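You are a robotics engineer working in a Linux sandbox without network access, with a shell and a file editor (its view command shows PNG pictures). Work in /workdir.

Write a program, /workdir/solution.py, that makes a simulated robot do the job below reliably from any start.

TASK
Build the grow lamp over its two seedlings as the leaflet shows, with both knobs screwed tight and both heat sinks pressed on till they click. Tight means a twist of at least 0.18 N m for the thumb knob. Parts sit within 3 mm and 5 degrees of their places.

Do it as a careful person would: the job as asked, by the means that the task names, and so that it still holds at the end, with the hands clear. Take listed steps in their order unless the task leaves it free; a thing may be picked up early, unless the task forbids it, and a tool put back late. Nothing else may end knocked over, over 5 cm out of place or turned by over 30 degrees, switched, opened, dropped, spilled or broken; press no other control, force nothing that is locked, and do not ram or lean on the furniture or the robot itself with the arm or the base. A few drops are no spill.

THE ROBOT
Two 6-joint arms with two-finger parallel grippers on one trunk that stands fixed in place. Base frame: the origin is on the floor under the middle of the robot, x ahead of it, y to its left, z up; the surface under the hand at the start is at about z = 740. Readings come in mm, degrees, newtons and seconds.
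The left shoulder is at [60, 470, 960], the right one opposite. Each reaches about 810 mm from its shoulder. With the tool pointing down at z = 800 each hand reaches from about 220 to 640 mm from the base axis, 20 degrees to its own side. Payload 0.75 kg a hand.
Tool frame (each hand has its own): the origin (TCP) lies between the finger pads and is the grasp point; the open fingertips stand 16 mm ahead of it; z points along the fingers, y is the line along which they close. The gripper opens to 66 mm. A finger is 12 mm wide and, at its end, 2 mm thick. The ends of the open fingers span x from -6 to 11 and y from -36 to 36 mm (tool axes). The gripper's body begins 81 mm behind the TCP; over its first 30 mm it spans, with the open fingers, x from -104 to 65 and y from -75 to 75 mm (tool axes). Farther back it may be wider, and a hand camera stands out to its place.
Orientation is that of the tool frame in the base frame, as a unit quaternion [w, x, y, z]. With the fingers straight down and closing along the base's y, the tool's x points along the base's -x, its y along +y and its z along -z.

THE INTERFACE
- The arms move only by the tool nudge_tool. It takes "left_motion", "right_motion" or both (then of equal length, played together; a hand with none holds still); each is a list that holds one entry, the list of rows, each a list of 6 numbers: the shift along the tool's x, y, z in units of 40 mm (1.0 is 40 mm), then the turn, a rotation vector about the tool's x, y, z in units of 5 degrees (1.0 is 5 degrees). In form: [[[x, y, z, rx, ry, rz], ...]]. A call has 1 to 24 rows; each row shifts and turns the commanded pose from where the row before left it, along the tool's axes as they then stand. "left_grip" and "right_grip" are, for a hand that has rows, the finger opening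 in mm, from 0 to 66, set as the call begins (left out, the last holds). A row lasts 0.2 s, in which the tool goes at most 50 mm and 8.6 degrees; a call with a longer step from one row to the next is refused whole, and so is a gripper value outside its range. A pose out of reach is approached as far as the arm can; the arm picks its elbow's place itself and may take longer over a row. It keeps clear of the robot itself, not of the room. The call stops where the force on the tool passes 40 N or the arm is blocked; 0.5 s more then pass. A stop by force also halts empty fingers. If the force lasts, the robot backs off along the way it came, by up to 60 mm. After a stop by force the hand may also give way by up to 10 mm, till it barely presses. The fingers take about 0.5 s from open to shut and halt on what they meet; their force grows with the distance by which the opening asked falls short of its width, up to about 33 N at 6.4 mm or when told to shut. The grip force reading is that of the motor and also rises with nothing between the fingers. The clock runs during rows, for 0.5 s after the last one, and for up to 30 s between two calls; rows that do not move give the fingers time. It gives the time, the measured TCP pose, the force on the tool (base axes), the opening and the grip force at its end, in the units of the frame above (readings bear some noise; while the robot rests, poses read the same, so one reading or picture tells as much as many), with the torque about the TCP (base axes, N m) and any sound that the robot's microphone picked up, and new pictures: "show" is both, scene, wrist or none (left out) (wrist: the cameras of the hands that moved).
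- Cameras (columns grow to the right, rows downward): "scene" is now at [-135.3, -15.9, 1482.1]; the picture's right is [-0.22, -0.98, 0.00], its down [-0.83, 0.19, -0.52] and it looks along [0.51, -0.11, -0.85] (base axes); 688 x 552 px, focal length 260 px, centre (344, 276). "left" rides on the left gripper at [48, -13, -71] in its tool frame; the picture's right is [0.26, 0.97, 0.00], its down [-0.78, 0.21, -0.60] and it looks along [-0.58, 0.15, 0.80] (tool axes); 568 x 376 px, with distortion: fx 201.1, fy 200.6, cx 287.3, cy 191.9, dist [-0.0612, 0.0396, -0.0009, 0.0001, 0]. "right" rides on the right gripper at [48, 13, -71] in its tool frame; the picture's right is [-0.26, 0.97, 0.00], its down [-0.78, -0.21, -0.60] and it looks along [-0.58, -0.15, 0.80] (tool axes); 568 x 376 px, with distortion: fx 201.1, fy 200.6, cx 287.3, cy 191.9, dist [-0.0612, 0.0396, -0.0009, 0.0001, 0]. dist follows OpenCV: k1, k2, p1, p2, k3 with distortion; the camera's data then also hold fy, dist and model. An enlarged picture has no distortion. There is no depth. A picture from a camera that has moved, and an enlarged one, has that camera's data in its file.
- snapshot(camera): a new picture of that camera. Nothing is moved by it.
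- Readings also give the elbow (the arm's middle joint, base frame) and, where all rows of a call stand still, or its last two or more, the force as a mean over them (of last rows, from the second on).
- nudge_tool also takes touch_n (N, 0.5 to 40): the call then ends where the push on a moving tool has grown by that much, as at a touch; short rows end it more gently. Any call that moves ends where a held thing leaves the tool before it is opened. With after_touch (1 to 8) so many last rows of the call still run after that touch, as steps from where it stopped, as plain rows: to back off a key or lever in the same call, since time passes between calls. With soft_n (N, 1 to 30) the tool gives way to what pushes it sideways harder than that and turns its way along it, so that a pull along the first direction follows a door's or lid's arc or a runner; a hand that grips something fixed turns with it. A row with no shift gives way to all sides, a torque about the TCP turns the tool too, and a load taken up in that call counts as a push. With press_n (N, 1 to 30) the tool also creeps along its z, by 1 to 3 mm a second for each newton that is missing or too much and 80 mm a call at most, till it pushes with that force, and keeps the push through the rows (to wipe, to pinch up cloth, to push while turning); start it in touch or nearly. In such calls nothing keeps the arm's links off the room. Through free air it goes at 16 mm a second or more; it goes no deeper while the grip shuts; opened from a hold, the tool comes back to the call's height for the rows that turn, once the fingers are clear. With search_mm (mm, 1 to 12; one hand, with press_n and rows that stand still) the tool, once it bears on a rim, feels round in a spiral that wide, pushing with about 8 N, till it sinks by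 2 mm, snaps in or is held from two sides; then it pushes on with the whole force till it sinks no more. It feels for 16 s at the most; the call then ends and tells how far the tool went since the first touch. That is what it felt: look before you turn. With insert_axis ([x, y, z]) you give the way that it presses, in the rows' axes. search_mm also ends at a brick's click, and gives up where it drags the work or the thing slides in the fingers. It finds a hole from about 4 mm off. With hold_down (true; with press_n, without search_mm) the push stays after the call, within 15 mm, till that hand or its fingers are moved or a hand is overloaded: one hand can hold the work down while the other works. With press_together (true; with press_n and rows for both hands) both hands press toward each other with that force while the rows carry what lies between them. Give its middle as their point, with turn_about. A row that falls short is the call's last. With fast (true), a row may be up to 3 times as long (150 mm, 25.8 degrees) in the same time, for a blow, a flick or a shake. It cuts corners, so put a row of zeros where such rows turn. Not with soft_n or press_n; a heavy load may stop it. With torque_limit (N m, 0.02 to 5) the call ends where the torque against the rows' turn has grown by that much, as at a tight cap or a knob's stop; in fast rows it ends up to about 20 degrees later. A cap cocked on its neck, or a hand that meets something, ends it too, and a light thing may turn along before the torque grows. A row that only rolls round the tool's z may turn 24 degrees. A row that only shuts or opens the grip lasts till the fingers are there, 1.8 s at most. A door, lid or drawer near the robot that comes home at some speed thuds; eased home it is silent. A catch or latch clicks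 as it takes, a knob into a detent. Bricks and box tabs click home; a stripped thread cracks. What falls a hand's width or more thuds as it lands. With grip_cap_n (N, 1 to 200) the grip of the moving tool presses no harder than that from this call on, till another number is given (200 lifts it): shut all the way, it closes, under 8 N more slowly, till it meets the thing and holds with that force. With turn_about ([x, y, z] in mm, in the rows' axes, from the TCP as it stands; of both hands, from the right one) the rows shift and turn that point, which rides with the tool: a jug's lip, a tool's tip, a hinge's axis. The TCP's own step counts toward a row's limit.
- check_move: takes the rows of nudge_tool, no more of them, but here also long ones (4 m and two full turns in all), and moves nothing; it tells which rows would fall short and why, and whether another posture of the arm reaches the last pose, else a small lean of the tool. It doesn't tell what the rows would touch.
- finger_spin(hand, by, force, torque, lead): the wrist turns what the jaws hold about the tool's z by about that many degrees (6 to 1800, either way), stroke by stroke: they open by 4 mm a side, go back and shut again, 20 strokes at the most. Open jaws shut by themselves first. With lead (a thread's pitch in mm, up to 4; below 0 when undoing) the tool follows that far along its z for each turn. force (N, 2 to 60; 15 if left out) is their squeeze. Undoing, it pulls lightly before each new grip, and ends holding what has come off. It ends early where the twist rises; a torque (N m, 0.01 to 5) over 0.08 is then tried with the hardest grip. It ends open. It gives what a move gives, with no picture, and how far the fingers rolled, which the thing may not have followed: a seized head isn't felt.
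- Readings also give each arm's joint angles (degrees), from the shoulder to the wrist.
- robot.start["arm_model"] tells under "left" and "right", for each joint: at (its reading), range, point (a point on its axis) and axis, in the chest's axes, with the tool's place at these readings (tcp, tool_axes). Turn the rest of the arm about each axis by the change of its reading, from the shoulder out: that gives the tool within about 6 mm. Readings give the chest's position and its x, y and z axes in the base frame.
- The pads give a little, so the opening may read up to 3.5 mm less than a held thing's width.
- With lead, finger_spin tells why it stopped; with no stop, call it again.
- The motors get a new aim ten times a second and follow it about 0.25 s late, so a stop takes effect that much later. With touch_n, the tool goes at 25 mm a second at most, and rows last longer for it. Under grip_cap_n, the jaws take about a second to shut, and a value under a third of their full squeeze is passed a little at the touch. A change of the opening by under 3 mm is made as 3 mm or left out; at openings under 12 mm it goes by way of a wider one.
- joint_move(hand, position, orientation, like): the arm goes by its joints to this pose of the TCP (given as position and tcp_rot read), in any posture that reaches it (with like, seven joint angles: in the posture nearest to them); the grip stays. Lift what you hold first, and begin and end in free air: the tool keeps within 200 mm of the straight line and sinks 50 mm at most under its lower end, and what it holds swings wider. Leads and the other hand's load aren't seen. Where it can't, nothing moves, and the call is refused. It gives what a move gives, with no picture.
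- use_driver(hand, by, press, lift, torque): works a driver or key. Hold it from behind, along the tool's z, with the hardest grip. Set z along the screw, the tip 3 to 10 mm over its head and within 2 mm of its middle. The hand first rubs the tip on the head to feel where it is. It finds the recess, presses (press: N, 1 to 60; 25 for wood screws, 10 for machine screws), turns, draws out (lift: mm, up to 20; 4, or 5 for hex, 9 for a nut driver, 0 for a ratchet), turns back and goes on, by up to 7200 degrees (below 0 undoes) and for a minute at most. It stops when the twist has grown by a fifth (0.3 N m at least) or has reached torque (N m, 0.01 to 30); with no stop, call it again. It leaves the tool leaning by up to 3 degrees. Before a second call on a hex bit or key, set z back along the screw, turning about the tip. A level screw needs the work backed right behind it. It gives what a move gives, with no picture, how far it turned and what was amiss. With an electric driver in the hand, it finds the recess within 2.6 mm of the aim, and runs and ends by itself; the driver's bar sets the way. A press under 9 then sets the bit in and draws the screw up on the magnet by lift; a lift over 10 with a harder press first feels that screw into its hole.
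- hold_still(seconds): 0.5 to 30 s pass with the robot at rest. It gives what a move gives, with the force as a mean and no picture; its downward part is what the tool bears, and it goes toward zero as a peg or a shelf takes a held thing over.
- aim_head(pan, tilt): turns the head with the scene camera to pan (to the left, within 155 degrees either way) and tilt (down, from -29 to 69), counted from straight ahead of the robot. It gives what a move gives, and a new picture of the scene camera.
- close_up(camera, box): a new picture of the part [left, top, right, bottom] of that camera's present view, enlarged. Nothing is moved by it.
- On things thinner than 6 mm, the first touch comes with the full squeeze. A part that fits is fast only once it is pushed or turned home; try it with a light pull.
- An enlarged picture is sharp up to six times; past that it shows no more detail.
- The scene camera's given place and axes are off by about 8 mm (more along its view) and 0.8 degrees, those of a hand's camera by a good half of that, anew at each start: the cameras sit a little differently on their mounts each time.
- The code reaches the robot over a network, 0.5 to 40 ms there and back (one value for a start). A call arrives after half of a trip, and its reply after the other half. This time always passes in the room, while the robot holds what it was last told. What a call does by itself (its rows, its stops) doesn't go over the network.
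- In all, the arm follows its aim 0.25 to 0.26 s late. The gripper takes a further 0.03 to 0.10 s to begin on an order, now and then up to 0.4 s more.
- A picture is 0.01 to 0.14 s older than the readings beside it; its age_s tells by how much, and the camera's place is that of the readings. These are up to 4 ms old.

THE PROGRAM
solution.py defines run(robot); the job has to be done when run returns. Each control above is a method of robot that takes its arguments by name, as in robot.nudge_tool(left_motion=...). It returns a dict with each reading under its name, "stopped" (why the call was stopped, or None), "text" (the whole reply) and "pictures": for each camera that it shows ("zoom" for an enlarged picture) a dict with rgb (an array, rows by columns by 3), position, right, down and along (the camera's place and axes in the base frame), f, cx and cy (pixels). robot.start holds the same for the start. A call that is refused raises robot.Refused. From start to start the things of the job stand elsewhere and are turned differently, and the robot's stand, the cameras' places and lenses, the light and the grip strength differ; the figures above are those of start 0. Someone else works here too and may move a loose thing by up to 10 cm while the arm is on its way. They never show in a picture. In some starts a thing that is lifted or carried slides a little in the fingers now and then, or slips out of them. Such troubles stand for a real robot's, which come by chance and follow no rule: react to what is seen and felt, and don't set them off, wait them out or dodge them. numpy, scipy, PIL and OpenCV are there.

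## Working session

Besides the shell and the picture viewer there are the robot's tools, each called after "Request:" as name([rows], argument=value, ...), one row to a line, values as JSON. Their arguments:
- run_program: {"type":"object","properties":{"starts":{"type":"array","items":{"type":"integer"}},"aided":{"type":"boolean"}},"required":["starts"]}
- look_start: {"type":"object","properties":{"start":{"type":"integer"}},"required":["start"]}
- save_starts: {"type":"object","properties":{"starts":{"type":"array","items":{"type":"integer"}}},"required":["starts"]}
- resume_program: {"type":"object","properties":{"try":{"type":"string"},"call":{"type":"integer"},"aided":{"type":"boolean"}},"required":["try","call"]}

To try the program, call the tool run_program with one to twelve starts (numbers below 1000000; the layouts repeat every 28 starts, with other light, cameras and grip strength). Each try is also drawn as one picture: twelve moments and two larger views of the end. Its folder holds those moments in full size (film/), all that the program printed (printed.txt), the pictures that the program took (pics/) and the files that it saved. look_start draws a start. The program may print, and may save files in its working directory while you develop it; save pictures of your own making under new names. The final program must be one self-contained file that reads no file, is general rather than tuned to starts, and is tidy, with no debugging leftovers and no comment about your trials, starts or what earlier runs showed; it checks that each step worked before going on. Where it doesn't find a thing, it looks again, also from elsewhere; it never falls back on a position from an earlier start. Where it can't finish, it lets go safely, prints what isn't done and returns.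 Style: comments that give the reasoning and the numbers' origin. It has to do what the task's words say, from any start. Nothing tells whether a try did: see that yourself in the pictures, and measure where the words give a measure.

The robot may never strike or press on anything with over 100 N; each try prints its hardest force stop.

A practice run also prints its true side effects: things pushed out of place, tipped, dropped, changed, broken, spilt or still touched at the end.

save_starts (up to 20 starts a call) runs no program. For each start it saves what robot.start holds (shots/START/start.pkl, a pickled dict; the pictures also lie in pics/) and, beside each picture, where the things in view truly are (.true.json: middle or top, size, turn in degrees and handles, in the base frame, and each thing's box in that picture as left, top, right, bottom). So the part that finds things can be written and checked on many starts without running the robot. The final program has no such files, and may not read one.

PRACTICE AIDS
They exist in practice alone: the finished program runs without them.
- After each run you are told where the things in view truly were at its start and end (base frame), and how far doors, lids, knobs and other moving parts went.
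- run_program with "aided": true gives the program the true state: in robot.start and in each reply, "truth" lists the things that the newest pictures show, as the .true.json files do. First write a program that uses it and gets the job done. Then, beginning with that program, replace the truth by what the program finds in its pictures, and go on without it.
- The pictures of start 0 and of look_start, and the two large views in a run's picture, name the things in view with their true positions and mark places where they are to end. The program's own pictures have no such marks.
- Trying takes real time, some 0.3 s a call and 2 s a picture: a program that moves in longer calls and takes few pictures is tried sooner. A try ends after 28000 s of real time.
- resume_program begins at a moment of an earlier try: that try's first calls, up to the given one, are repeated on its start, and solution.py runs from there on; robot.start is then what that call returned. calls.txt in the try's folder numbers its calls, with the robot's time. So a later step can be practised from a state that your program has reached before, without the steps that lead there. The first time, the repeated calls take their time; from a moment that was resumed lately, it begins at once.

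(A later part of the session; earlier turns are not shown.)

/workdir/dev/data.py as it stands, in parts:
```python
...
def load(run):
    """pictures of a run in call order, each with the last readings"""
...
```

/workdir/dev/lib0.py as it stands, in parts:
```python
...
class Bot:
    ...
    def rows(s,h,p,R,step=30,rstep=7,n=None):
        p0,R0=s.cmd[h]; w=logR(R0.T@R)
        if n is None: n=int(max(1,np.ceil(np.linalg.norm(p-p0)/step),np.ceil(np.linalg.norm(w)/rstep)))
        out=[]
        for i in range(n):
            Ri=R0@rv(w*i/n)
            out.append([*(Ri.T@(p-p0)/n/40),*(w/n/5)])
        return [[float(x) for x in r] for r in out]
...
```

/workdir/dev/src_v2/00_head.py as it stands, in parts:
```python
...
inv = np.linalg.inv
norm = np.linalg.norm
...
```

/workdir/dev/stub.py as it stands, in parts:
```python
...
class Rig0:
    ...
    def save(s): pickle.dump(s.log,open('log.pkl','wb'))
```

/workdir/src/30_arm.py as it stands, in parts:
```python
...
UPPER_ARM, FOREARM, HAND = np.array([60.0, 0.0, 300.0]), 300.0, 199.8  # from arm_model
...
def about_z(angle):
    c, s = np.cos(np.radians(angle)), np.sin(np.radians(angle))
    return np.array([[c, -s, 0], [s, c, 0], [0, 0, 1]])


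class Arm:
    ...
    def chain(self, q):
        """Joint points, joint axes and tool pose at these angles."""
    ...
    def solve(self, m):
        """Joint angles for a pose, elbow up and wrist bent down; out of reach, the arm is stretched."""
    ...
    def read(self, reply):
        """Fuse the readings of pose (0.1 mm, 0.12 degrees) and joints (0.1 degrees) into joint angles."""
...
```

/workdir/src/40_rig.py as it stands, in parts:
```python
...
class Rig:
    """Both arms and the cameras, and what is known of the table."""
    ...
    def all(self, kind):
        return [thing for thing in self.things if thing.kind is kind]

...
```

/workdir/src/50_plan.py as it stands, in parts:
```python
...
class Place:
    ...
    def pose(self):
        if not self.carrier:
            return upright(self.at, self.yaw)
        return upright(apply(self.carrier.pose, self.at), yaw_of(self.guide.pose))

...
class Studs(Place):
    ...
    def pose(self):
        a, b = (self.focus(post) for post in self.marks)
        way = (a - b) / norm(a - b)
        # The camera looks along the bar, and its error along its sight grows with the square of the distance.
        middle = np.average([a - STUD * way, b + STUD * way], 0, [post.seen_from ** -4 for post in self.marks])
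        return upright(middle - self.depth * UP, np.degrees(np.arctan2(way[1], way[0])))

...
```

```bash
cd /workdir && grep -vE " (glide|grip|piece|plan) " runs/023_start5/out.txt | sed -n '/mount light/,$p' | cut -c1-150 | head -110
```

```text
 606  1108 mount light module place[434 -27 918]
 606  1108   pick R light module[ 296 -299  740] (315,10,0)
 609  1115     fit#98 light module 0.97 [ 293.47 -303.57  740.7 ] yaw 0.7 tilt 0.3 d [-2.3 -5.   0.7  0.3 -0.1  0. ]
 613  1120     line z770.5 err [-0.4 -0.7  0.4] [ 0.2 -0.3 -0.1] F [1.9, 1.0, 4.1] 45.5
 614  1122     line z766.5 err [-3.5 -0.2 -0.9] [-0.1  0.6 -0.2] F [-1.1, -1.3, 3.5] 45.5
 616  1124     line z795.6 err [ 0.1 -0.4 -3. ] [-0.4  0.2 -0.2] F [0.2, -0.6, -7.1] 24.4
 616  1124   put R place[434 -27 918] (15,10,0)
 618  1130     fit#99 light module 0.96 [469.67 -58.86 922.38] yaw 87.3 tilt 1.8 d [-0.5 -0.   0.3  0.1  0.  -0. ]
 619  1130     fit#100 shade 0.86 [434.37 -27.01 881.35] yaw 27.8 tilt 0.4 d [ 0.2 -0.2  0.1  0.   0.   0. ]
 620  1132       line z961.9 err [  4.2  -3.5 -11.9] [-0.9  0.1 -0.7] F [-6.7, -10.6, 0.2] 24.4
 621  1133       line z963.9 err [  4.3  -2.8 -14.1] [-0.9  0.1 -0.4] F [8.9, 8.6, 9.1] 24.4
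 626  1140       line z943.9 err [-0.  -0.7  2.5] [ 0.3 -0.3 -0.3] F [6.1, 8.0, 1.2] 24.4
 627  1141       line z940.4 err [-0.3 -0.3  2.8] [ 0.4 -0.2 -0.2] F [-1.0, 0.7, 1.7] 24.4
 628  1142       line z939.9 err [-0.3 -0.5  3.3] [ 0.4 -0.2 -0.3] F [3.3, 4.7, 5.2] 24.4
 628  1142     tap R place[434 -27 918] [432.4 -28.5 942.9] -> 0.30
 628  1142   let_go R light module
 631  1145     line z960.8 err [0.4 1.7 2.1] [ 0.4  0.3 -0.1] F [-5.3, -6.1, -5.2] 46.5
 632  1145     fit#101 light module 0.95 [433.86 -27.61 918.59] yaw 87.8 tilt 0.6 d [-0.3  0.  -0.1  0.4  0.9 -0. ]
 632  1145   sits R light module[434 -28 919] place[434 -27 918] -> True
 632  1145     miss [-0.6 -0.5  0.2] tilt 0.6 yaw -0.1 true None
 632  1145 CHECKPOINT 11 call 632
 632  1145 mount light module place[ 432 -131  919]
 632  1145   pick L light module[506 177 740] (285,0,0)
 635  1156     fit#102 light module 0.93 [505.09 180.62 740.96] yaw 0.7 tilt 0.2 d [-1.4  3.6  1.   0.   0.2 -0. ]
 640  1164     line z770.0 err [1.  0.3 1.3] [ 0.  -0.1 -0.1] F [2.4, -2.2, 3.2] 45.6
 641  1165     line z766.0 err [1.  0.4 0.5] [ 0.  -0.1 -0.1] F [2.2, -1.4, 3.1] 45.6
 643  1168     line z795.8 err [-1.6  0.  -1.9] [ 0.1  0.1 -0.1] F [-1.5, 1.3, -5.2] 24.4
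 643  1168   put L spot[280   0 740] (300,0,0)
 646  1174     fit#103 light module 0.95 [277.27   3.24 750.76] yaw 15.1 tilt 1.1 d [ 0.8  0.6 -0.1  0.1 -0.  -0. ]
 647  1175     line z770.9 err [-1.2  1.3 -1.6] [ 0.2 -0.6 -0. ] F [-5.3, 10.2, 2.9] 24.4
 648  1176     line z762.9 err [-0.6 -0.3  1.7] [-0.  -0.1 -0.1] F [-5.7, 12.2, 6.4] 24.4
 648  1176   let_go L light module
 651  1180     line z785.6 err [-1.1 -0.3 -1.1] [ 0.2  0.3 -0.2] F [-1.4, 2.3, -6.0] 46.4
 652  1180     fit#104 light module 0.95 [279.5   -0.36 739.94] yaw 15.0 tilt 0.4 d [ 0.2 -0.5  0.2  0.2  0.3 -0. ]
 652  1180   sits L light module[279   0 740] spot[280   0 740] -> True
 652  1180     miss [-0.5 -0.4 -0.1] tilt 0.4 yaw -0.0 true None
 652  1180   pick R light module[279   0 740] (45,0,0)
 656  1191     fit#105 light module 0.95 [280.72  -2.46 737.83] yaw 15.0 tilt 0.6 d [ 0.7 -2.3 -2.1 -0.6 -0.1  0. ]
 660  1197     line z766.8 err [-0.6 -1.5 -0.5] [-0.1 -0.3  0.3] F [-0.5, -0.7, 3.5] 46.5
 661  1198     line z762.8 err [-0.9 -1.7 -0.6] [-0.2 -0.2  0.3] F [-0.4, -1.7, 3.8] 46.5
 663  1201     line z792.0 err [-0.3 -0.4 -2.9] [-0.6  0.1 -0.1] F [-0.5, 0.0, -5.7] 24.4
 663  1201   put R place[ 432 -131  919] (330,0,0)
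 665  1205     fit#106 light module 0.96 [ 467.06 -126.28  941.77] yaw -1.8 tilt 0.5 d [-0.2  0.1 -0.   0.1 -0.2 -0. ]
 666  1205     fit#107 shade 0.82 [ 431.61 -130.92  882.04] yaw 72.8 tilt 0.3 d [ 0.2  0.4 -0.3  0.  -0.   0. ]
 667  1208       line z962.2 err [4.  1.6 2.3] [ 0.5 -0.4 -0.1] F [11.4, 9.7, 2.0] 24.4
 668  1208       line z964.2 err [3.  1.9 2.1] [ 0.5 -0.3 -0.1] F [4.3, 3.7, -3.7] 24.4
 671  1213       line z944.2 err [-0.2 -0.6  0.2] [-0.1 -0.2 -0.2] F [0.6, 2.4, 4.2] 24.4
 672  1214       line z940.2 err [ 0.2 -1.   2.9] [ 0.  -0.3 -0.2] F [5.0, 4.5, 14.4] 24.4
 672  1214     tap R place[ 431 -131  919] [ 430.5 -131.7  943.2] -> -0.07
 672  1214   let_go R light module
 675  1217     line z964.3 err [-0.7  0.2 -2.6] [-0.2  0.3 -0. ] F [0.1, -0.1, -5.8] 46.3
 676  1217     fit#108 light module 0.94 [ 432.11 -131.45  919.28] yaw -2.5 tilt 0.4 d [-0.  -0.1  0.2 -0.4  0.5 -0. ]
 676  1217   sits R light module[ 432 -131  919] place[ 431 -131  919] -> True
 676  1217     miss [-0.3 -0.8  0.2] tilt 0.4 yaw -0.3 true None
 676  1217 CHECKPOINT 12 call 676
 676  1217 mount heat sink place[434 -27 918]
 676  1217   pick R heat sink[ 368 -271  740] (315,10,0)
 678  1221     fit#109 heat sink 0.88 [ 367.82 -275.61  740.21] yaw 45.3 tilt 0.5 d [-3.4 -3.4  0.2 -0.3 -0.5 -0.1]
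 681  1228     line z765.0 err [ 0.5 -1.3  1.9] [ 0.2 -0.4 -0.2] F [2.3, 1.9, 3.7] 66.0
 682  1228     line z761.0 err [-1.2 -1.7  0. ] [-0.1 -0.  -0.3] F [1.3, 0.4, 4.5] 66.0
 684  1232     line z790.5 err [-2.4  0.6 -3.6] [-0.   0.9 -0.1] F [-1.8, -0.9, -6.9] 45.0
 684  1232   put R place[434 -27 918] (315,10,0)
 686  1237     fit#110 heat sink 0.22 [473.93 -64.76 947.99] yaw 87.0 tilt 0.5 d [-1.4  1.1  1.1  0.1  0.6 -0.7]
 686  1237     fit#111 heat sink 0.20 [468.64 -67.63 937.76] yaw 90.1 tilt 1.0 d [ 4.3 -0.3 -9.1 -0.  -0.2  2.3]
 686  1237     fit#112 heat sink 0.24 [472.28 -64.99 949.47] yaw 85.1 tilt 5.6 d [ 1.1  0.1  2.5  0.1  6.4 -2.7]
 687  1237     fit#113 shade 0.13 [438.02 -25.01 881.39] yaw 27.8 tilt 0.3 d [ 4.2  0.1  0.   0.   0.  -0. ]
 688  1237     fit#114 shade 0.31 [443.62 -35.54 881.21] yaw 27.8 tilt 0.4 d [  4.2 -11.8  -0.1  -0.   -0.    0. ]
 688  1237     find_lamp
 689  1242       !! nudge_tool None ['heard: thud']
 696  1243       move_lamp [433.9 -79.1 741. ] [439.1  -4.6 741.1]
 698  1250     fit#115 heat sink 0.21 [425.73  -1.08 954.78] yaw 93.0 tilt 4.4 d [ 3.2 -0.9 -1.5 -0.2  3.1  4.7]
 698  1250     fit#116 heat sink 0.21 [427.2   -1.82 951.25] yaw 90.1 tilt 2.4 d [ 2.   0.6 -4.9 -0.   0.2  1.9]
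 698  1250     fit#117 heat sink 0.18 [429.98   1.86 955.48] yaw 101.9 tilt 12.6 d [-0.2  0.4 -1.  -1.2 11.6 13.1]
 699  1250     fit#118 shade 0.06 [442.16  46.33 881.27] yaw 29.7 tilt 0.4 d [ 3.1 -3.2 -0.2  0.  -0.   0. ]
 700  1250     fit#119 shade 0.27 [441.34  34.9  881.28] yaw 29.7 tilt 0.4 d [ -3.3 -12.7  -0.2  -0.   -0.   -0. ]
 700  1250     find_lamp
 701  1256       !! nudge_tool None ['heard: thud']
 708  1257       move_lamp [439.1  -4.6 741.1] [437.3  -3.7 741.1]
 710  1263     fit#120 heat sink 0.15 [404.41  13.1  941.47] yaw 95.5 tilt 1.3 d [ 3.3 -1.7 -3.9  0.1  0.9  7.7]
 710  1263     fit#121 heat sink 0.17 [407.56  13.42 938.76] yaw 91.7 tilt 1.8 d [ 0.3  0.2 -6.6 -0.1 -1.1  3.9]
 710  1263     fit#122 heat sink 0.20 [407.68  13.94 937.71] yaw 79.2 tilt 2.1 d [ 0.5 -0.2 -7.7  0.1  2.3 -8.5]
 711  1263     fit#123 shade 0.00 [437.88  48.43 881.45] yaw 27.7 tilt 0.4 d [-0.  0.  0.  0.  0. -0.]
 712  1263     fit#124 shade 0.00 [437.88  48.43 881.45] yaw 27.7 tilt 0.4 d [-0.  0.  0.  0.  0. -0.]
 712  1263     find_lamp
 722  1277     fit#125 heat sink 0.15 [406.02  10.36 941.92] yaw 94.8 tilt 1.0 d [ 3.2 -1.8 -4.3 -0.2  1.   7.2]
 722  1277     fit#126 heat sink 0.18 [408.41  10.04 938.93] yaw 91.7 tilt 2.5 d [ 1.1 -0.  -7.3  0.  -1.6  4.1]
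 722  1277     fit#127 heat sink 0.21 [405.28   9.44 940.14] yaw 85.7 tilt 3.4 d [ 3.6 -1.6 -6.1 -0.5 -2.7 -1.9]
 723  1277     fit#128 shade 0.00 [437.88  48.43 881.45] yaw 27.7 tilt 0.4 d [-0.  0.  0.  0.  0. -0.]
 724  1277     fit#129 shade 0.00 [437.88  48.43 881.45] yaw 27.7 tilt 0.4 d [-0.  0.  0.  0.  0. -0.]
 724  1277     find_lamp
 734  1290     fit#130 heat sink 0.20 [405.56  10.37 943.32] yaw 88.0 tilt 1.4 d [ 3.9 -2.1 -3.4 -0.5  2.   0.4]
 734  1290     fit#131 heat sink 0.23 [405.99  10.35 940.6 ] yaw 86.0 tilt 1.5 d [ 3.1 -1.8 -6.1 -0.2 -0.5 -1.6]
 734  1290     fit#132 heat sink 0.15 [410.32  11.04 943.1 ] yaw 76.4 tilt 7.3 d [  1.    0.2  -3.8   0.6   7.9 -11.3]
 735  1290     fit#133 shade 0.00 [437.88  48.43 881.45] yaw 27.7 tilt 0.4 d [-0.  0.  0.  0.  0. -0.]
 736  1290     fit#134 shade 0.00 [437.88  48.43 881.45] yaw 27.7 tilt 0.4 d [-0.  0.  0.  0.  0. -0.]
 736  1290     find_lamp
 744  1297     TROUBLE the heat sink does not go in
 744  1297   recover
 746  1302     line z1068.0 err [ 0.8 -0.2 -0.2] [ 0.2 -0.4 -0.5] F [0.1, 2.0, -5.7] 44.5
 748  1304     line z1075.7 err [-1.4 -0.7  0.9] [-1.6 -0.5 -0.5] F [0.6, -1.0, -5.9] 58.4
 748  1304     survey None
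 757  1309       stock#3 gone () new () missing ()
 757  1309     put R spot[300   0 740] (315,10,0)
 760  1318       fit#135 heat sink 0.13 [296.66  -5.45 764.74] yaw 104.5 tilt 4.0 d [ 3.9 -1.2 -1.9  0.   3.4 -1.3]
 760  1318       fit#136 heat sink 0.13 [298.23  -5.74 760.14] yaw 93.4 tilt 1.8 d [  2.8   0.2  -6.4   0.2   0.8 -12.3]
 760  1318       fit#137 heat sink 0.12 [298.73  -2.96 760.69] yaw 101.4 tilt 4.4 d [ 0.8 -0.7 -5.9  0.1  3.8 -4.3]
 761  1320       line z766.3 err [-2.6 -0.4 10.8] [ 0.  -0.7  0.2] F [-7.8, -14.0, 23.8] 44.5
 762  1322       line z758.3 err [ 4.4 -0.3 18.7] [ 1.1 -0.9  0.1] F [-9.5, -18.8, 32.4] 44.5
 762  1322       TROUBLE something stands on the spot that seemed bare
 762  1322   recover
```

```bash
cd /workdir && cat dev/show.py | head -30; cat > dev/lg.py <<'E'
import sys,pickle,glob
ROOT='/workdir/'
exec(''.join(open(f).read() for f in sorted(glob.glob(ROOT+'src/*.py'))))
np.set_printoptions(precision=2,suppress=True,linewidth=200)
class Fake:
    def __init__(s,n): s.start=pickle.load(open(ROOT+'shots/%d/start.pkl'%n,'rb'))
g=Rig(Fake(0)); L=pickle.load(open(ROOT+'runs/%s/log.pkl'%sys.argv[1],'rb'))
for n in range(int(sys.argv[2]),int(sys.argv[3])+1):
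    name,k,r,st=L[n-1]
    if name!='nudge_tool': print(n,name); continue
    i=0 if 'right_motion' in k else 1; a=g.arms[i]; q,aim=st[i]
    for row in k[a.name+'_motion'][0]: aim=aim@pose(np.array(row[:3])*40,np.array(row[3:])*5)
    qa=a.solve(aim); sp=lambda m:norm(m[:3,3]-HAND*m[:3,2]-a.shoulder)
    print(n,a.name[0],len(k[a.name+'_motion'][0]),'q',q,'aim-q',qa-q,'span %.0f/%.0f'%(sp(a.chain(q)[2]),sp(aim)),'dz %.1f'%(aim-a.chain(q)[2])[2,3],'F',r[a.name+'_force'],r.get('heard') or '',r.get('stopped') or '')
E
python3 dev/lg.py 023_start0 880 895; python3 dev/lg.py 023_start5 614 622;  python3 dev/lg.py 023_start5 680 690
```

```text
# show.py run i j k... : overlays of fits
exec(open('/workdir/dev/base.py').read()); exec(src('15'))
KINDS={k.name:k for k in (BASE,SAUCER,BAR,POST,POT,SHADE,MODULE,KNOB,SINK,HOLDER)}
def rundir(r): return sorted(glob.glob(ROOT+'runs/%s*'%r))[0]
def fits(run): return pickle.load(open(rundir(run)+'/fits.pkl','rb'))
def view_of(d):
    v=View(dict(rgb=cv2.imdecode(d['png'],1),f=d['f'],cx=d['middle'][0]+.5,cy=d['middle'][1]+.5),d['camera']); v.blocked=cv2.imdecode(d['blocked'],0); v.tool=d['tool']; return v
def others_of(d): return [(KINDS[k].shape,m) for k,m in d['others']]
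def picture(d,m=None,label='',crop=False):
    im=draw(view_of(d),[(KINDS[d['kind']].shape,d['result'][0] if m is None else m)],2,.6,others_of(d),crop); cv2.putText(im,label,(5,30),0,1,(0,0,255),2); return im
def grid_sheet(ims,cols=3,w=500,name='a'):
    h=w*376//568; S=np.zeros((-(-len(ims)//cols)*h,cols*w,3),np.uint8)
    for i,im in enumerate(ims):
        s=min(w/im.shape[1],h/im.shape[0]); im=cv2.resize(im,None,fx=s,fy=s,interpolation=cv2.INTER_AREA)[:h,:w]; S[i//cols*h:i//cols*h+im.shape[0],i%cols*w:i%cols*w+im.shape[1]]=im
    cv2.imwrite(ROOT+'pics/%s.png'%name,S)
if __name__=='__main__':
    F=fits(sys.argv[1]); I=list(map(int,sys.argv[2:])); ims=[picture(F[i],label='%d %.2f'%(i,F[i]['result'][1])) for i in I]
    grid_sheet(ims,*((2,720) if len(I)<=4 else (3,500)))
880 r 2 q [ 36.89  17.23 134.54  -2.37  28.12   7.14] aim-q [-0.73  2.59 -0.21  0.71 -1.18 -1.79] span 288/289 dz -12.5 F [0.8, 1.4, 4.7]  
881 r 4 q [ 36.89  17.24 134.55  -2.38  28.11   7.14] aim-q [-0.72  2.57 -0.23  0.71 -1.18 -1.79] span 288/289 dz -12.4 F [0.0, -0.8, 7.0]  
882 r 5 q [ 36.84  12.3  133.68  -2.39  34.85   7.27] aim-q [-0.73  0.53 -0.52  0.07 -1.39 -1.  ] span 292/295 dz -1.2 F [-1.6, -0.3, -7.8]  
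883 r 19 q [39.51 43.24 43.84 -1.96 93.35 -5.85] aim-q [-0.14 -1.15  1.52  0.26 -1.75 -0.77] span 582/579 dz 3.1 F [6.3, 5.6, 1.8]  
884 close_up
885 close_up
886 r 7 q [43.18 42.57 46.34 -3.9  91.93 -0.72] aim-q [ 1.69 -1.27  1.27  1.59 -1.48 -0.33] span 578/576 dz 5.1 F [20.6, 6.8, 5.5]  
887 r 1 q [43.55 42.51 46.2  -3.98 92.75 -0.37] aim-q [ 2.02 -0.63  0.68  2.36 -1.37 -0.43] span 578/577 dz 1.9 F [2.9, -13.0, -0.1]  
888 r 5 q [44.3  41.33 48.16 -3.28 90.39 -0.35] aim-q [ 1.01 -0.91  1.93  2.11 -1.66 -0.41] span 575/572 dz -1.7 F [18.5, 7.1, 9.0]  
889 r 5 q [45.91 40.66 48.77 -1.58 90.17 -0.5 ] aim-q [ 0.05 -1.    1.79  1.21 -1.39 -0.22] span 574/571 dz -0.0 F [16.4, 12.3, 6.4]  
890 r 5 q [45.73 40.99 48.2  -1.58 90.64 -0.38] aim-q [-0.16 -1.47  2.34  0.91 -1.72 -0.26] span 575/571 dz 1.6 F [16.7, 14.3, 7.5]  
891 r 5 q [45.58 41.06 48.12 -1.69 90.82  0.07] aim-q [-0.26 -1.78  2.64  0.79 -1.97 -0.68] span 575/570 dz 3.0 F [16.3, 15.9, 5.5]  
892 r 4 q [45.44 39.5  50.95 -1.81 87.96  0.08] aim-q [-0.3  -0.06  1.96  0.72 -1.16 -0.83] span 570/566 dz -9.8 F [12.8, 11.4, 8.8]  
893 r 4 q [45.92 39.55 48.47 -1.28 90.87  0.1 ] aim-q [-0.2  -1.37  1.71  0.54 -2.03 -0.48] span 574/571 dz 4.0 F [-5.4, -6.4, -5.0] thud 
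894 close_up
895 r 2 q [45.76 40.81 47.84 -1.91 91.79 -0.15] aim-q [-0.52  0.41  1.18  0.39 -1.53 -0.89] span 575/573 dz -10.1 F [-13.3, -12.2, -5.3]  
614 r 2 q [ 42.7   16.59 136.9  -21.54  27.06 102.94] aim-q [ 0.81  2.28  0.07 -1.03 -1.56  1.85] span 277/277 dz -11.3 F [-1.1, -1.3, 3.5]  
615 r 4 q [ 42.84  16.65 136.83 -21.9   27.24 103.52] aim-q [ 0.67  2.22  0.15 -0.68 -1.75  1.27] span 277/277 dz -11.3 F [-4.1, -3.6, 3.5]  
616 r 5 q [ 42.87  11.59 136.08 -18.78  33.24 100.04] aim-q [ 0.6   0.21 -0.02 -0.14 -1.16  0.84] span 281/281 dz -1.1 F [0.2, -0.6, -7.1]  
617 r 22 q [46.14 43.01 46.13 -3.31 81.44  1.71] aim-q [ 0.26 -0.19  1.85  0.64 -1.84 -0.06] span 578/575 dz -7.9 F [-3.1, -3.4, 1.0]  
618 close_up
619 close_up
620 r 7 q [50.56 43.57 44.6  -3.6  81.81  6.16] aim-q [ 0.59 -0.15  2.34  0.42 -2.12  0.38] span 581/577 dz -11.0 F [-6.7, -10.6, 0.2]  
621 r 1 q [50.64 43.63 44.53 -3.61 81.85  5.88] aim-q [ 0.61 -0.87  2.67  0.83 -2.11  0.15] span 581/576 dz -5.6 F [8.9, 8.6, 9.1]  
622 r 5 q [50.79 42.33 47.62 -3.08 79.83  5.64] aim-q [ 0.2  -2.78  3.2   0.28 -2.63  0.55] span 576/570 dz 11.0 F [11.6, 14.4, 1.7]  
680 r 5 q [ 35.56  17.22 125.02 -12.06  28.81  41.84] aim-q [ 0.41  1.56  0.88 -0.58 -1.87  1.17] span 331/327 dz -12.0 F [-0.3, 1.1, 4.2]  
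681 r 5 q [ 35.51  21.98 125.53 -14.79  23.45  45.02] aim-q [ 0.53  1.79  0.66 -0.14 -1.54  0.64] span 329/326 dz -12.6 F [2.3, 1.9, 3.7]  
682 r 2 q [ 35.5   22.95 125.54 -15.2   22.99  45.5 ] aim-q [ 0.54  1.79  0.46  0.11 -1.54  0.37] span 329/327 dz -12.0 F [1.3, 0.4, 4.5]  
683 r 4 q [ 35.53  23.03 125.55 -15.28  23.    45.54] aim-q [ 0.51  1.71  0.45  0.18 -1.54  0.33] span 329/327 dz -11.5 F [-0.5, -2.7, 4.6]  
684 r 5 q [ 35.32  18.55 125.23 -11.77  28.32  41.82] aim-q [ 0.54 -0.25  0.12 -0.71 -1.3   1.2 ] span 330/330 dz 1.9 F [-1.8, -0.9, -6.9]  
685 r 20 q [45.06 42.31 43.59 -2.   84.42  0.04] aim-q [ 0.55  0.67  1.96  0.78 -2.37  0.04] span 582/579 dz -16.8 F [-9.2, -11.8, 6.7]  
686 close_up
687 close_up
688 close_up
689 r 19 q [ -2.87 -31.95 125.75   0.04  84.75  -5.67] aim-q [ 0.48 -0.65  1.79 -0.33 -1.17  0.39] span 328/320 dz -7.2 F [6.9, 0.9, 3.5] thud 
690 aim_head
```

```bash
cd /workdir && python3 dev/show.py 023_start5 109 110 113 114 115 118
```

```text
(no output)
```

View /workdir/pics/a.png

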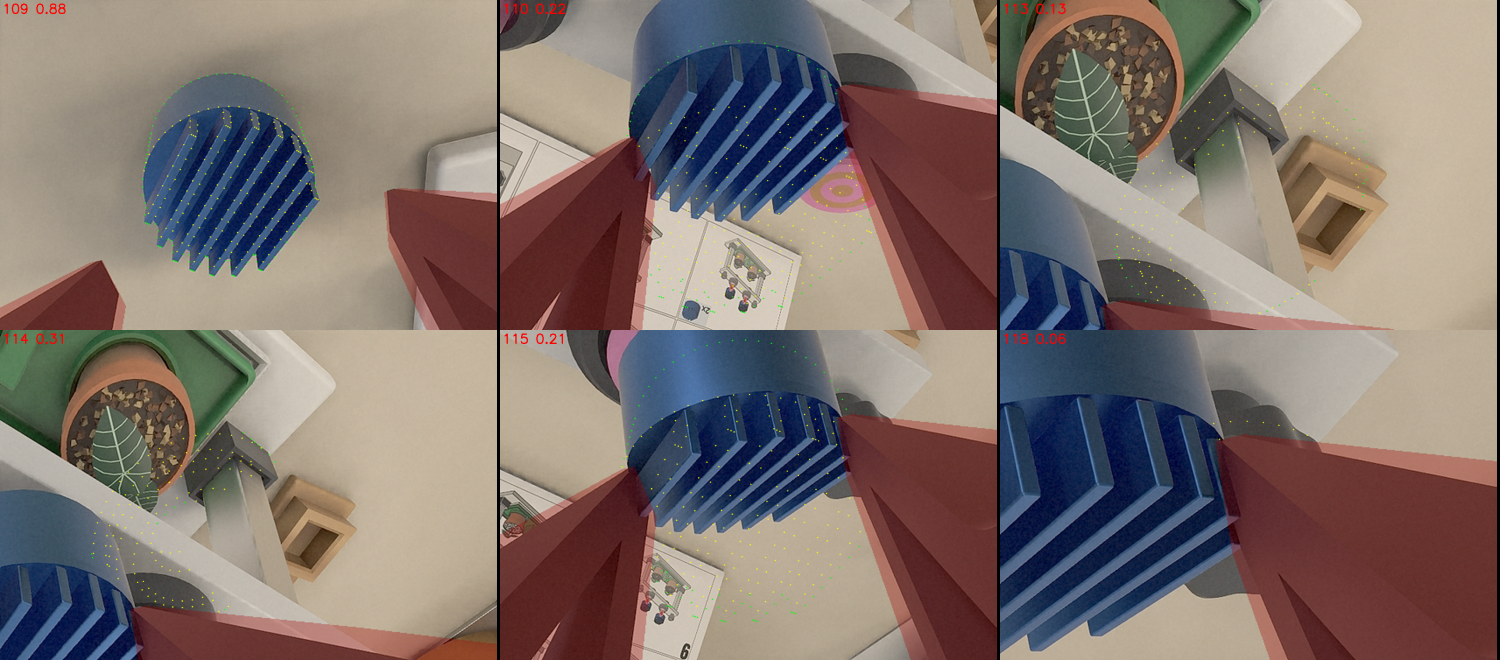

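```bash
cd /workdir && python3 dev/lg.py 023_start5 1 690 | awk '$2=="r" && $3>=14' | cut -c1-150 | awk 'NR<=12 || NR%3==0' | head -70
```

```text
10 r 20 q [45.74 35.99 66.75 -0.51 72.96  0.8 ] aim-q [ 0.17  0.27  0.04  0.29 -0.79 -0.02] span 536/536 dz -2.5 F [-9.0, -10.1, -0.2]  
12 r 24 q [  21.08   42.07   58.74   33.1    88.67 -154.  ] aim-q [-0.01  0.19  0.05  0.12 -0.13 -0.07] span 555/555 dz -1.8 F [-14.5, -5.2, -1.3]  
14 r 14 q [  33.12    2.75  120.56   35.08   30.05 -106.43] aim-q [ 0.06 -1.26  0.36  0.02 -0.15  0.5 ] span 351/349 dz 7.3 F [7.6, 5.1, -1.3]  
16 r 16 q [ 51.13  54.98  33.38  -9.76  96.89 -12.27] aim-q [ 0.02 -0.2   0.54  0.23 -0.27  0.36] span 595/594 dz -0.9 F [-13.4, -16.8, -1.9]  
18 r 15 q [44.41 10.93 99.15 -0.   48.84 41.92] aim-q [-0.05 -1.56  0.38  0.   -0.25  0.24] span 436/435 dz 10.8 F [7.4, 7.6, 1.2]  
22 r 14 q [ 70.18  41.56  59.18 -34.5   88.88 149.71] aim-q [ 0.06  0.03 -0.14  0.51 -0.2   0.15] span 554/554 dz -0.7 F [-1.9, -6.8, 0.5]  
24 r 20 q [ -3.31 -33.61 126.82   0.09  84.56  -6.09] aim-q [ 0.34 -0.27 -0.16 -0.52  0.31  0.05] span 323/324 dz 1.7 F [6.7, 0.2, 3.9]  
47 r 20 q [56.38 29.63 99.78 -2.17 49.57 59.23] aim-q [ 0.14  0.44  0.66  0.62 -0.32 -0.28] span 434/432 dz -6.0 F [1.4, 1.4, 3.4]  
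55 r 14 q [46.3  48.06 64.45 -0.57 66.43 45.01] aim-q [-0.02  0.31  0.59  0.21 -0.45 -0.11] span 542/541 dz -5.8 F [1.1, 2.0, 1.6]  
67 r 16 q [63.48 60.24 32.23 -1.32 86.88  0.32] aim-q [ 0.04 -0.15  1.05  0.76 -0.64 -0.38] span 596/595 dz -4.0 F [-2.4, -6.9, 2.1]  
76 r 15 q [44.71 54.06 43.21 -0.17 82.04 -0.36] aim-q [-0.02  0.15  0.84  0.13 -0.66 -0.22] span 583/581 dz -5.8 F [2.7, 3.0, 2.1]  
89 r 14 q [ 68.13  61.65  35.96   4.34  47.08 -12.34] aim-q [ 0.14 -0.06  0.95  1.2  -0.84 -0.6 ] span 592/591 dz -4.1 F [1.9, 3.1, 3.6]  
167 r 23 q [59.88 42.49 50.46 -2.01 86.95 27.53] aim-q [ 0.12  0.51 -0.86  0.46  0.12 -0.11] span 571/572 dz -0.4 F [-7.9, -13.0, -1.9]  
193 r 16 q [ 28.13  64.44  41.07  29.34  63.72 -79.1 ] aim-q [ 0.04  0.23  0.73  0.34 -0.4  -0.18] span 586/585 dz -6.1 F [2.1, 2.4, 3.0]  
227 r 21 q [ 10.8   11.23 133.59  -0.19  33.22  -7.17] aim-q [ 0.12  0.8   0.22 -0.44 -0.08  0.17] span 292/291 dz -4.8 F [1.4, 0.4, 4.2]  
441 r 24 q [ 11.58  23.94 112.46  -1.16  42.35 -96.79] aim-q [ 0.01  0.66  0.09 -0.    0.07 -0.27] span 385/384 dz -4.8 F [3.1, 0.2, 3.4]  
461 r 14 q [36.76 21.63 83.17 -1.8  73.86 21.28] aim-q [ 0.03  0.77 -0.34  0.28  0.06  0.41] span 491/492 dz -4.5 F [-2.6, -1.4, 4.9]  
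466 r 21 q [  36.23   22.03   83.1    -0.72   74.07 -113.59] aim-q [ 0.01  0.42 -0.28  0.36 -0.15 -0.55] span 491/492 dz -2.0 F [-9.1, -5.9, -2.7]  
470 r 14 q [36.75 22.36 82.56 -1.09 74.56 88.61] aim-q [-0.13  0.21 -0.21  0.14 -0.08  0.24] span 493/493 dz -0.6 F [-6.8, -3.8, -3.5]  
476 r 14 q [ 36.69  21.28  83.77  -1.5   73.34 -46.77] aim-q [ 0.03 -1.21  0.38  0.4  -0.55  0.46] span 489/488 dz 7.8 F [-0.8, -1.1, -4.9]  
479 r 14 q [ 36.58  22.24  82.42  -0.81  74.43 156.01] aim-q [-0.15  0.11  0.56  0.25 -0.55  0.12] span 493/491 dz -3.7 F [-1.5, -0.1, 0.7]  
485 r 14 q [36.8  21.82 83.06 -1.68 74.02 20.91] aim-q [ 0.05  0.52  0.3   0.32 -0.87  0.5 ] span 491/490 dz -5.7 F [-9.7, -8.0, 0.0]  
490 r 21 q [  36.26   21.9    83.14   -0.58   73.78 -113.97] aim-q [ 0.04  0.5   0.21  0.38 -0.63 -0.46] span 491/490 dz -5.1 F [-3.9, -2.2, 0.5]  
494 r 14 q [36.69 22.23 82.73 -1.21 74.27 88.6 ] aim-q [-0.03  0.45  0.45  0.32 -0.82  0.23] span 492/491 dz -5.9 F [-2.5, -2.2, 1.0]  
500 r 14 q [ 36.62  21.45  83.92  -1.39  73.14 -46.38] aim-q [ 0.13 -1.15  0.93  0.32 -1.21  0.3 ] span 488/485 dz 4.5 F [5.9, 3.1, 0.4]  
503 r 14 q [ 36.6   22.34  82.67  -0.9   74.17 156.13] aim-q [-0.14  0.23  1.02  0.35 -1.16  0.23] span 492/489 dz -7.0 F [-0.9, 1.3, 0.5]  
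538 r 21 q [  36.23   22.08   83.55   -0.67   73.27 -113.91] aim-q [ 0.06  0.57  0.85  0.43 -1.42 -0.53] span 489/487 dz -8.8 F [-1.7, -0.8, 1.3]  
581 r 23 q [ 9.62 46.98 64.87 -7.58 53.25 25.3 ] aim-q [ 0.15  0.5   1.83 -0.53 -1.99  0.23] span 541/537 dz -13.6 F [2.6, 1.2, 3.7]  
607 r 24 q [ 42.99   8.02 135.54 -17.19  35.15  97.72] aim-q [ 0.74  2.37  0.55 -0.66 -1.94  1.53] span 283/281 dz -13.4 F [1.4, 1.8, 5.0]  
654 r 24 q [65.37 43.87 75.97 -2.38 59.65  3.43] aim-q [ 0.48  1.01  0.53  0.81 -1.22  0.03] span 512/511 dz -11.4 F [0.5, 2.9, 2.9]  
685 r 20 q [45.06 42.31 43.59 -2.   84.42  0.04] aim-q [ 0.55  0.67  1.96  0.78 -2.37  0.04] span 582/579 dz -16.8 F [-9.2, -11.8, 6.7]  
```

```bash
cd /workdir; cat dev/sid2.py | head -50
```

```text
exec(open('/workdir/dev/sid.py').read().split("if __name__")[0])
C=calls(sys.argv[1]); a,b=map(int,sys.argv[2:4])
f=lambda v:' '.join('%5.2f'%x for x in v)
for c in C:
    if a<=c['i']<=b:
        print(c['i'],'n%2d'%(len(c['rows'])-1),'%.1fs'%(c['t']-c['t0']),'daim',f(c['rows'][-1]-c['rows'][0]),'| last',f((c['rows'][-1]-c['rows'][-2])[:3]),'| dq',f(c['q']-c['q0']),'| lag',f(c['rows'][-1]-c['q']))
```

```bash
cd /workdir && cat > dev/kf.py <<'E'
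import sys,pickle,glob
ROOT='/workdir/'
exec(''.join(open(f).read() for f in sorted(glob.glob(ROOT+'src/*.py'))))
np.set_printoptions(precision=3,suppress=True,linewidth=200)
class Fake:
    def __init__(s,n): s.start=pickle.load(open(ROOT+'shots/%d/start.pkl'%n,'rb'))
g=Rig(Fake(0))
def jac(a,q):
    p,ax,m=a.chain(q); return np.vstack([np.radians(np.cross(ax,np.array([400,0,900.])-p).T),ax.T])
def data(run,i,last=9999):
    L=pickle.load(open(ROOT+'runs/%s/log.pkl'%run,'rb'))[:last]; a=g.arms[i]; out=[]
    for n,(name,k,r,st) in enumerate(L):
        if name!='nudge_tool' or a.name+'_motion' not in k: continue
        q,aim=st[i]; rows=k[a.name+'_motion'][0]; A=[a.solve(aim)]
        for row in rows: aim=aim@pose(np.array(row[:3])*40,np.array(row[3:])*5); A.append(a.solve(aim))
        A=np.array(A); moving=np.abs(np.array(rows)).max()>1e-6
        glide=len(rows)==5 and np.abs(rows[1]).max()<1e-3 and moving
        free=(glide or (len(rows)>=10 and r[a.name+'_finger_gap']>0 and np.ptp(A[:,1])>3)) and len(rows)<24
        # way: net aim travel since the last turning point
        d=np.diff(A,axis=0); way=np.zeros(6); trav=np.zeros(6)
        for j in range(6):
            s=np.sign(d[-1,j]); t=0
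            for x in d[::-1,j]:
                if x*s<-1e-3: break
                t+=abs(x)
            way[j],trav[j]=s,t
        p,_,m=a.chain(q); u=about_z(a.sign*q[0])[:,0]; rad=lambda v:(v-a.shoulder)@u
        out.append(dict(n=n+1,q=q,aim=A[-1],way=way,trav=trav,free=free,moving=moving,stop=bool(r.get('stopped')) or 'out of reach' in r['text'],J=jac(a,q),re=rad(p[2]),rw=rad(p[3]),rt=rad(m[:3,3]),glide=glide,rows=len(rows),P=jac_t(a,q),fast=k.get('fast')))
    return out
def jac_t(a,q):
    p,ax,m=a.chain(q); return np.radians(np.cross(ax,m[:3,3]-p).T)
def model(x,d):
    sag=np.array([0,x[0]+x[1]*d['rw']/500+x[2]*d['re']/300,x[3]+x[4]*(d['rw']-d['re'])/300,0,x[5]+x[6]*(d['rt']-d['rw'])/200,0])
    fr=np.array([x[7],x[8]+x[9]*d['rw']/500,x[10]+x[11]*(d['rw']-d['re'])/300,x[12],x[13],x[14]])
    return sag,fr
def kf(x,D,detail=None):
    e=np.zeros(6); C=np.diag([2,2,2,.3,.3,.3])**2; res=[]; ll=0; qn=np.exp(x[15:21]); rn=np.exp(x[21:27]); prev=D[0]['J']; cn=np.exp(x[27:29])
    for d in D:
        if d['moving']:
            C=C+prev@np.diag(qn**2)@prev.T+np.diag([cn[0]]*3+[cn[1]]*3)**2
        prev=d['J']
        if d['stop']: e=np.zeros(6); C=np.diag([9,9,9,1,1,1])**2.; continue
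        if not d['free']: continue
        sag,fr=model(x,d); ok=d['trav']>2*np.array([.13,1.2,.4,.22,.22,.18])+.1
        if not ok.any(): continue
        H=inv(d['J'])[ok]; z=(d['q']+sag+d['way']*fr-d['aim'])[ok]-H@e; S=H@C@H.T+np.diag(rn[ok]**2)
        m=z@np.linalg.solve(S,z); ll+=5*np.log(1+m/8)*1.4+.5*np.linalg.slogdet(S)[1]
        if detail is not None: detail.append((d,z,ok,e.copy(),m))
        K=C@H.T@inv(S); e=e+K@z; C=C-K@H@C
    return ll
if __name__=='__main__':
    DD=[data(r,i,l) for r,l in (('023_start0',880),('023_start2',9999),('023_start3',9999),('023_start5',615)) for i in (0,1)]
    pickle.dump(DD,open('/tmp/dd.pkl','wb'))
    from scipy.optimize import minimize
    x=np.r_[0,-.8,0,0,0,-.2,0,.13,0,1.1,.4,0,.22,.22,.18,np.log([.02,.02,.03,.05,.05,.05]),np.log([.08]*6),np.log([.1,.03])]
    r=minimize(lambda x:sum(kf(x,D) for D in DD),x,method='L-BFGS-B',options=dict(maxiter=60)); x=r.x
    print(r.fun,'sag',x[:7],'fr',x[7:15],'\nq',np.exp(x[15:21]),'r',np.exp(x[21:27]),'c',np.exp(x[27:])); np.save('/tmp/x.npy',x)
E
time python3 dev/kf.py
```

```text
-4508.367428659866 sag [ 0.146 -1.365 -0.25  -0.246 -0.085 -0.012 -0.307] fr [ 0.112  0.293  0.856  0.577 -0.232  0.151  0.209  0.219] 
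q [0.004 0.019 0.009 0.015 0.005 0.007] r [0.048 0.089 0.045 0.116 0.111 0.15 ] c [0.383 0.034]
real	2m8.867s
user	2m14.451s
sys	0m0.092s
```

```bash
cd /workdir && cat > /tmp/k2.py <<'E'
exec(open('/workdir/dev/kf.py').read().split("if __name__")[0])
np.set_printoptions(precision=2)
DD=pickle.load(open('/tmp/dd.pkl','rb')); x=np.load('/tmp/x.npy')
for k in (0,2,3,6):
    det=[]; kf(x,DD[k],det); print('--',k,len(det),[d['n'] for d in DD[k] if d['stop']])
    for d,z,ok,e,m in det[::len(det)//16]: print(d['n'],e,'%.1f'%m)
E
python3 /tmp/k2.py
```

```text
-- 0 104 []
1 [0. 0. 0. 0. 0. 0.] 3.5
22 [ 1.92  1.6   8.19  0.53 -0.64 -0.05] 17.3
60 [ 2.24  1.33 11.75  0.88 -0.77 -0.  ] 6.1
175 [ 2.95  1.43 11.84  0.85 -0.76  0.05] 1.4
212 [ 2.31  0.12  9.21  0.54 -0.64  0.18] 3.0
371 [ 2.73  0.11 12.29  0.77 -0.86  0.08] 14.2
492 [ 1.61  0.67 11.55  0.68 -0.91  0.21] 1.4
514 [ 1.31  1.71 17.63  0.5  -0.96  0.27] 12.2
534 [ 2.23  1.78 15.04  0.49 -1.06  0.39] 14.2
573 [ 1.28  1.   14.83  0.45 -1.08  0.33] 3.3
627 [ 1.04  1.72 14.25  0.25 -1.02  0.23] 1.0
664 [ 0.91  2.59 15.08  0.2  -1.04  0.06] 10.9
688 [-0.23  3.47 14.25  0.2  -1.06  0.1 ] 14.0
709 [-1.15  3.31 15.99  0.22 -1.05  0.1 ] 3.8
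751 [-0.31  3.26 15.2   0.23 -1.1  -0.  ] 1.8
821 [-0.52  2.34 16.36  0.43 -0.99 -0.09] 12.3
836 [ 0.91  1.86 16.27  0.49 -0.93 -0.25] 11.9
877 [-1.11  3.51 16.12  0.33 -0.84 -0.13] 9.2
-- 2 104 []
1 [0. 0. 0. 0. 0. 0.] 10.4
24 [ 2.15  2.57  8.28  0.44 -0.68  0.02] 12.6
65 [ 2.04  1.21  8.71  0.59 -0.7  -0.04] 2.1
120 [ 2.36  0.29  7.49  0.59 -0.72  0.01] 9.5
145 [ 1.78  1.05  7.93  0.63 -0.64  0.02] 1.7
204 [ 2.34  0.84  7.19  0.44 -0.59 -0.03] 4.9
523 [ 2.48  1.13  7.91  0.63 -0.64 -0.03] 3.3
546 [ 2.23  1.3   9.01  0.4  -0.98  0.23] 9.8
559 [ 1.65  1.55  8.72  0.49 -1.02  0.03] 5.6
585 [ 1.18  1.45  7.65  0.51 -0.97 -0.09] 2.2
597 [ 0.91  1.64  7.9   0.54 -0.85  0.02] 53.4
612 [-1.24  2.38  7.61  0.59 -0.58  0.15] 15.9
624 [ 0.83  1.41  9.17  0.43 -0.8   0.07] 33.9
677 [ 2.02  0.5  11.99  0.39 -0.76 -0.24] 1.7
706 [ 0.23  0.24 13.19  0.6  -0.6  -0.14] 26.5
766 [ 2.1   0.25 13.04  0.56 -0.68 -0.11] 10.7
820 [ 1.44  0.43 13.33  0.59 -0.75 -0.1 ] 5.1
841 [ 1.62  1.   14.3   0.6  -0.71 -0.12] 1.6
-- 3 108 []
2 [0. 0. 0. 0. 0. 0.] 5.2
35 [ 1.77 -2.16  9.9  -0.93 -0.53 -0.05] 7.2
78 [ 2.18 -3.36 10.63 -0.95 -0.5  -0.08] 5.4
97 [ 1.56 -2.54 10.89 -1.1  -0.59 -0.19] 1.7
160 [ 2.31 -2.61 10.87 -1.18 -0.53 -0.11] 1.3
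233 [ 2.32 -2.52  8.22 -0.89 -0.26 -0.18] 9.3
246 [ 1.59 -1.96  7.97 -0.89 -0.32 -0.37] 3.0
264 [ 1.06 -1.38  7.96 -0.8  -0.34 -0.43] 8.3
290 [ 1.41 -1.13  8.42 -0.68 -0.38 -0.38] 1.0
305 [ 1.15 -0.99  8.22 -0.82 -0.31 -0.43] 3.9
334 [ 1.02 -1.49  8.37 -0.7  -0.32 -0.4 ] 4.9
360 [ 1.55 -0.75  8.7  -0.71 -0.41 -0.34] 5.2
412 [ 2.71 -2.46 12.08 -1.16 -0.48 -0.09] 4.4
434 [ 1.95 -3.02 14.29 -1.48 -0.39 -0.03] 2.1
458 [ 3.15 -2.69 15.71 -1.42 -0.44 -0.  ] 3.4
500 [ 3.77  0.4  14.75 -0.81 -0.53 -0.06] 0.5
755 [ 2.79  0.2  14.43 -0.61 -0.5   0.01] 1.8
794 [ 3.32  0.71 14.6  -0.68 -0.56  0.02] 4.5
-- 6 62 []
1 [0. 0. 0. 0. 0. 0.] 7.4
16 [ 2.34  1.56  7.02  0.46 -0.78  0.02] 2.0
24 [ 1.65  1.59  7.65  0.5  -0.65  0.02] 8.2
50 [ 2.78  2.14  8.96  0.57 -0.82 -0.02] 25.9
59 [ 2.9   1.4   9.09  0.57 -0.77 -0.02] 18.5
69 [ 2.35  1.01  8.68  0.56 -0.83 -0.05] 3.2
89 [ 1.61  0.48  8.76  0.51 -0.94 -0.08] 1.9
104 [ 1.81  0.39  8.17  0.35 -1.11  0.02] 22.2
167 [ 1.93  0.12  7.46  0.33 -1.14  0.25] 12.7
180 [ 1.49  0.42  7.83  0.48 -0.84  0.03] 1.0
193 [ 2.03 -0.61  8.17  0.44 -1.01 -0.05] 4.5
203 [ 2.02 -0.91  4.9   0.22 -0.95  0.02] 2.5
210 [ 2.03 -0.77  4.76  0.13 -0.97 -0.05] 6.0
216 [ 2.85 -0.7   4.86  0.02 -1.05 -0.  ] 9.9
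229 [ 2.52 -0.12  6.7   0.25 -0.94 -0.14] 19.9
243 [ 2.65 -0.17  8.97  0.43 -1.   -0.2 ] 7.3
453 [ 2.71 -0.91  6.96  0.27 -0.81 -0.15] 3.3
563 [ 3.41 -0.71 12.25  0.02 -0.76 -0.15] 8.7
583 [ 5.93  0.19 14.68  0.22 -0.86 -0.2 ] 3.3
595 [ 5.08 -0.88 14.37  0.37 -0.79 -0.09] 3.9
611 [ 5.41 -0.65 15.3   0.41 -0.83 -0.04] 2.1
```

```bash
cd /workdir && cat > /tmp/k3.py <<'E'
exec(open('/workdir/dev/kf.py').read().split("if __name__")[0])
np.set_printoptions(precision=2)
DD=pickle.load(open('/tmp/dd.pkl','rb')); x=np.load('/tmp/x.npy')
def simple(x,D,gain,rigid,detail):
    sag,fr=model(x,D[0]); e=np.zeros(6)
    for d in D:
        if d['stop']: e=np.zeros(6); continue
        if not d['free']: continue
        sag,fr=model(x,d); ok=d['trav']>2*np.array([.13,1.2,.4,.22,.22,.18])+.1
        H=inv(d['J']) if rigid else np.eye(6)
        z=(d['q']+sag+d['way']*fr-d['aim']-H@e)*ok; detail.append((d,z[ok],ok,e,0)); e=e+inv(H)@(gain*z)
def stats(name,f):
    out={0:[],1:[]}
    for D in DD:
        det=[]; f(D,det)
        for d,z,ok,e,m in det[3:]:
            if ok[:3].all(): zz=np.zeros(6); zz[ok]=z; v=d['P']@zz; out[int(d['glide'])].append([norm(v[:2]),abs(v[2])])
    print(name,*['| %s n=%d med %s 90%% %s max %s'%(('long','glide')[k],len(v),np.median(v,0),np.percentile(v,90,0),np.max(v,0)) for k,v in out.items()])
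x0=np.r_[-.4,0,0,.1,0,-.2,0,.13,0,1.1,.4,0,.22,.22,.18]
stats('old   ',lambda D,det:simple(x0,D,.7,False,det))
stats('oldrig',lambda D,det:simple(x0,D,.7,True,det))
stats('bias  ',lambda D,det:simple(x,D,.7,False,det))
for gn in (.4,.7,1): stats('rig%.1f'%gn,lambda D,det:simple(x,D,gn,True,det))
stats('kf    ',lambda D,det:kf(x,D,det))
x1=np.r_[0,-1.35,0,-.3,0,-.1,0,.11,.3,.85,.38,0,.16,.21,.21]
stats('round ',lambda D,det:simple(x1,D,.6,True,det))
E
python3 /tmp/k3.py
```

```text
old    | long n=324 med [1.12 0.81] 90% [3.9  4.19] max [ 9.51 16.33] | glide n=312 med [0.81 0.98] 90% [2.11 4.02] max [ 6.97 16.48]
oldrig | long n=324 med [1.1  0.69] 90% [2.49 4.17] max [ 4.73 16.11] | glide n=312 med [0.73 1.03] 90% [1.56 3.61] max [ 6.81 17.52]
bias   | long n=324 med [1.08 1.03] 90% [3.55 4.56] max [ 9.59 10.29] | glide n=312 med [0.81 0.88] 90% [2.1 3.4] max [7.85 8.97]
rig0.4 | long n=324 med [0.86 0.63] 90% [1.82 2.26] max [4.21 6.91] | glide n=312 med [0.64 0.84] 90% [1.29 2.76] max [7.85 8.  ]
rig0.7 | long n=324 med [0.91 0.66] 90% [1.98 2.18] max [4.04 9.41] | glide n=312 med [0.69 0.8 ] 90% [1.43 3.16] max [7.85 8.  ]
rig1.0 | long n=324 med [1.02 0.71] 90% [2.26 2.46] max [ 4.9  11.62] | glide n=312 med [0.75 0.88] 90% [1.8 3.4] max [7.85 8.31]
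kf     | long n=324 med [0.9  0.63] 90% [1.86 1.94] max [3.71 7.36] | glide n=312 med [0.74 0.81] 90% [1.49 2.81] max [7.85 8.  ]
round  | long n=324 med [0.88 0.69] 90% [2.02 2.19] max [4.03 8.38] | glide n=312 med [0.66 0.79] 90% [1.44 3.05] max [7.44 6.45]
```

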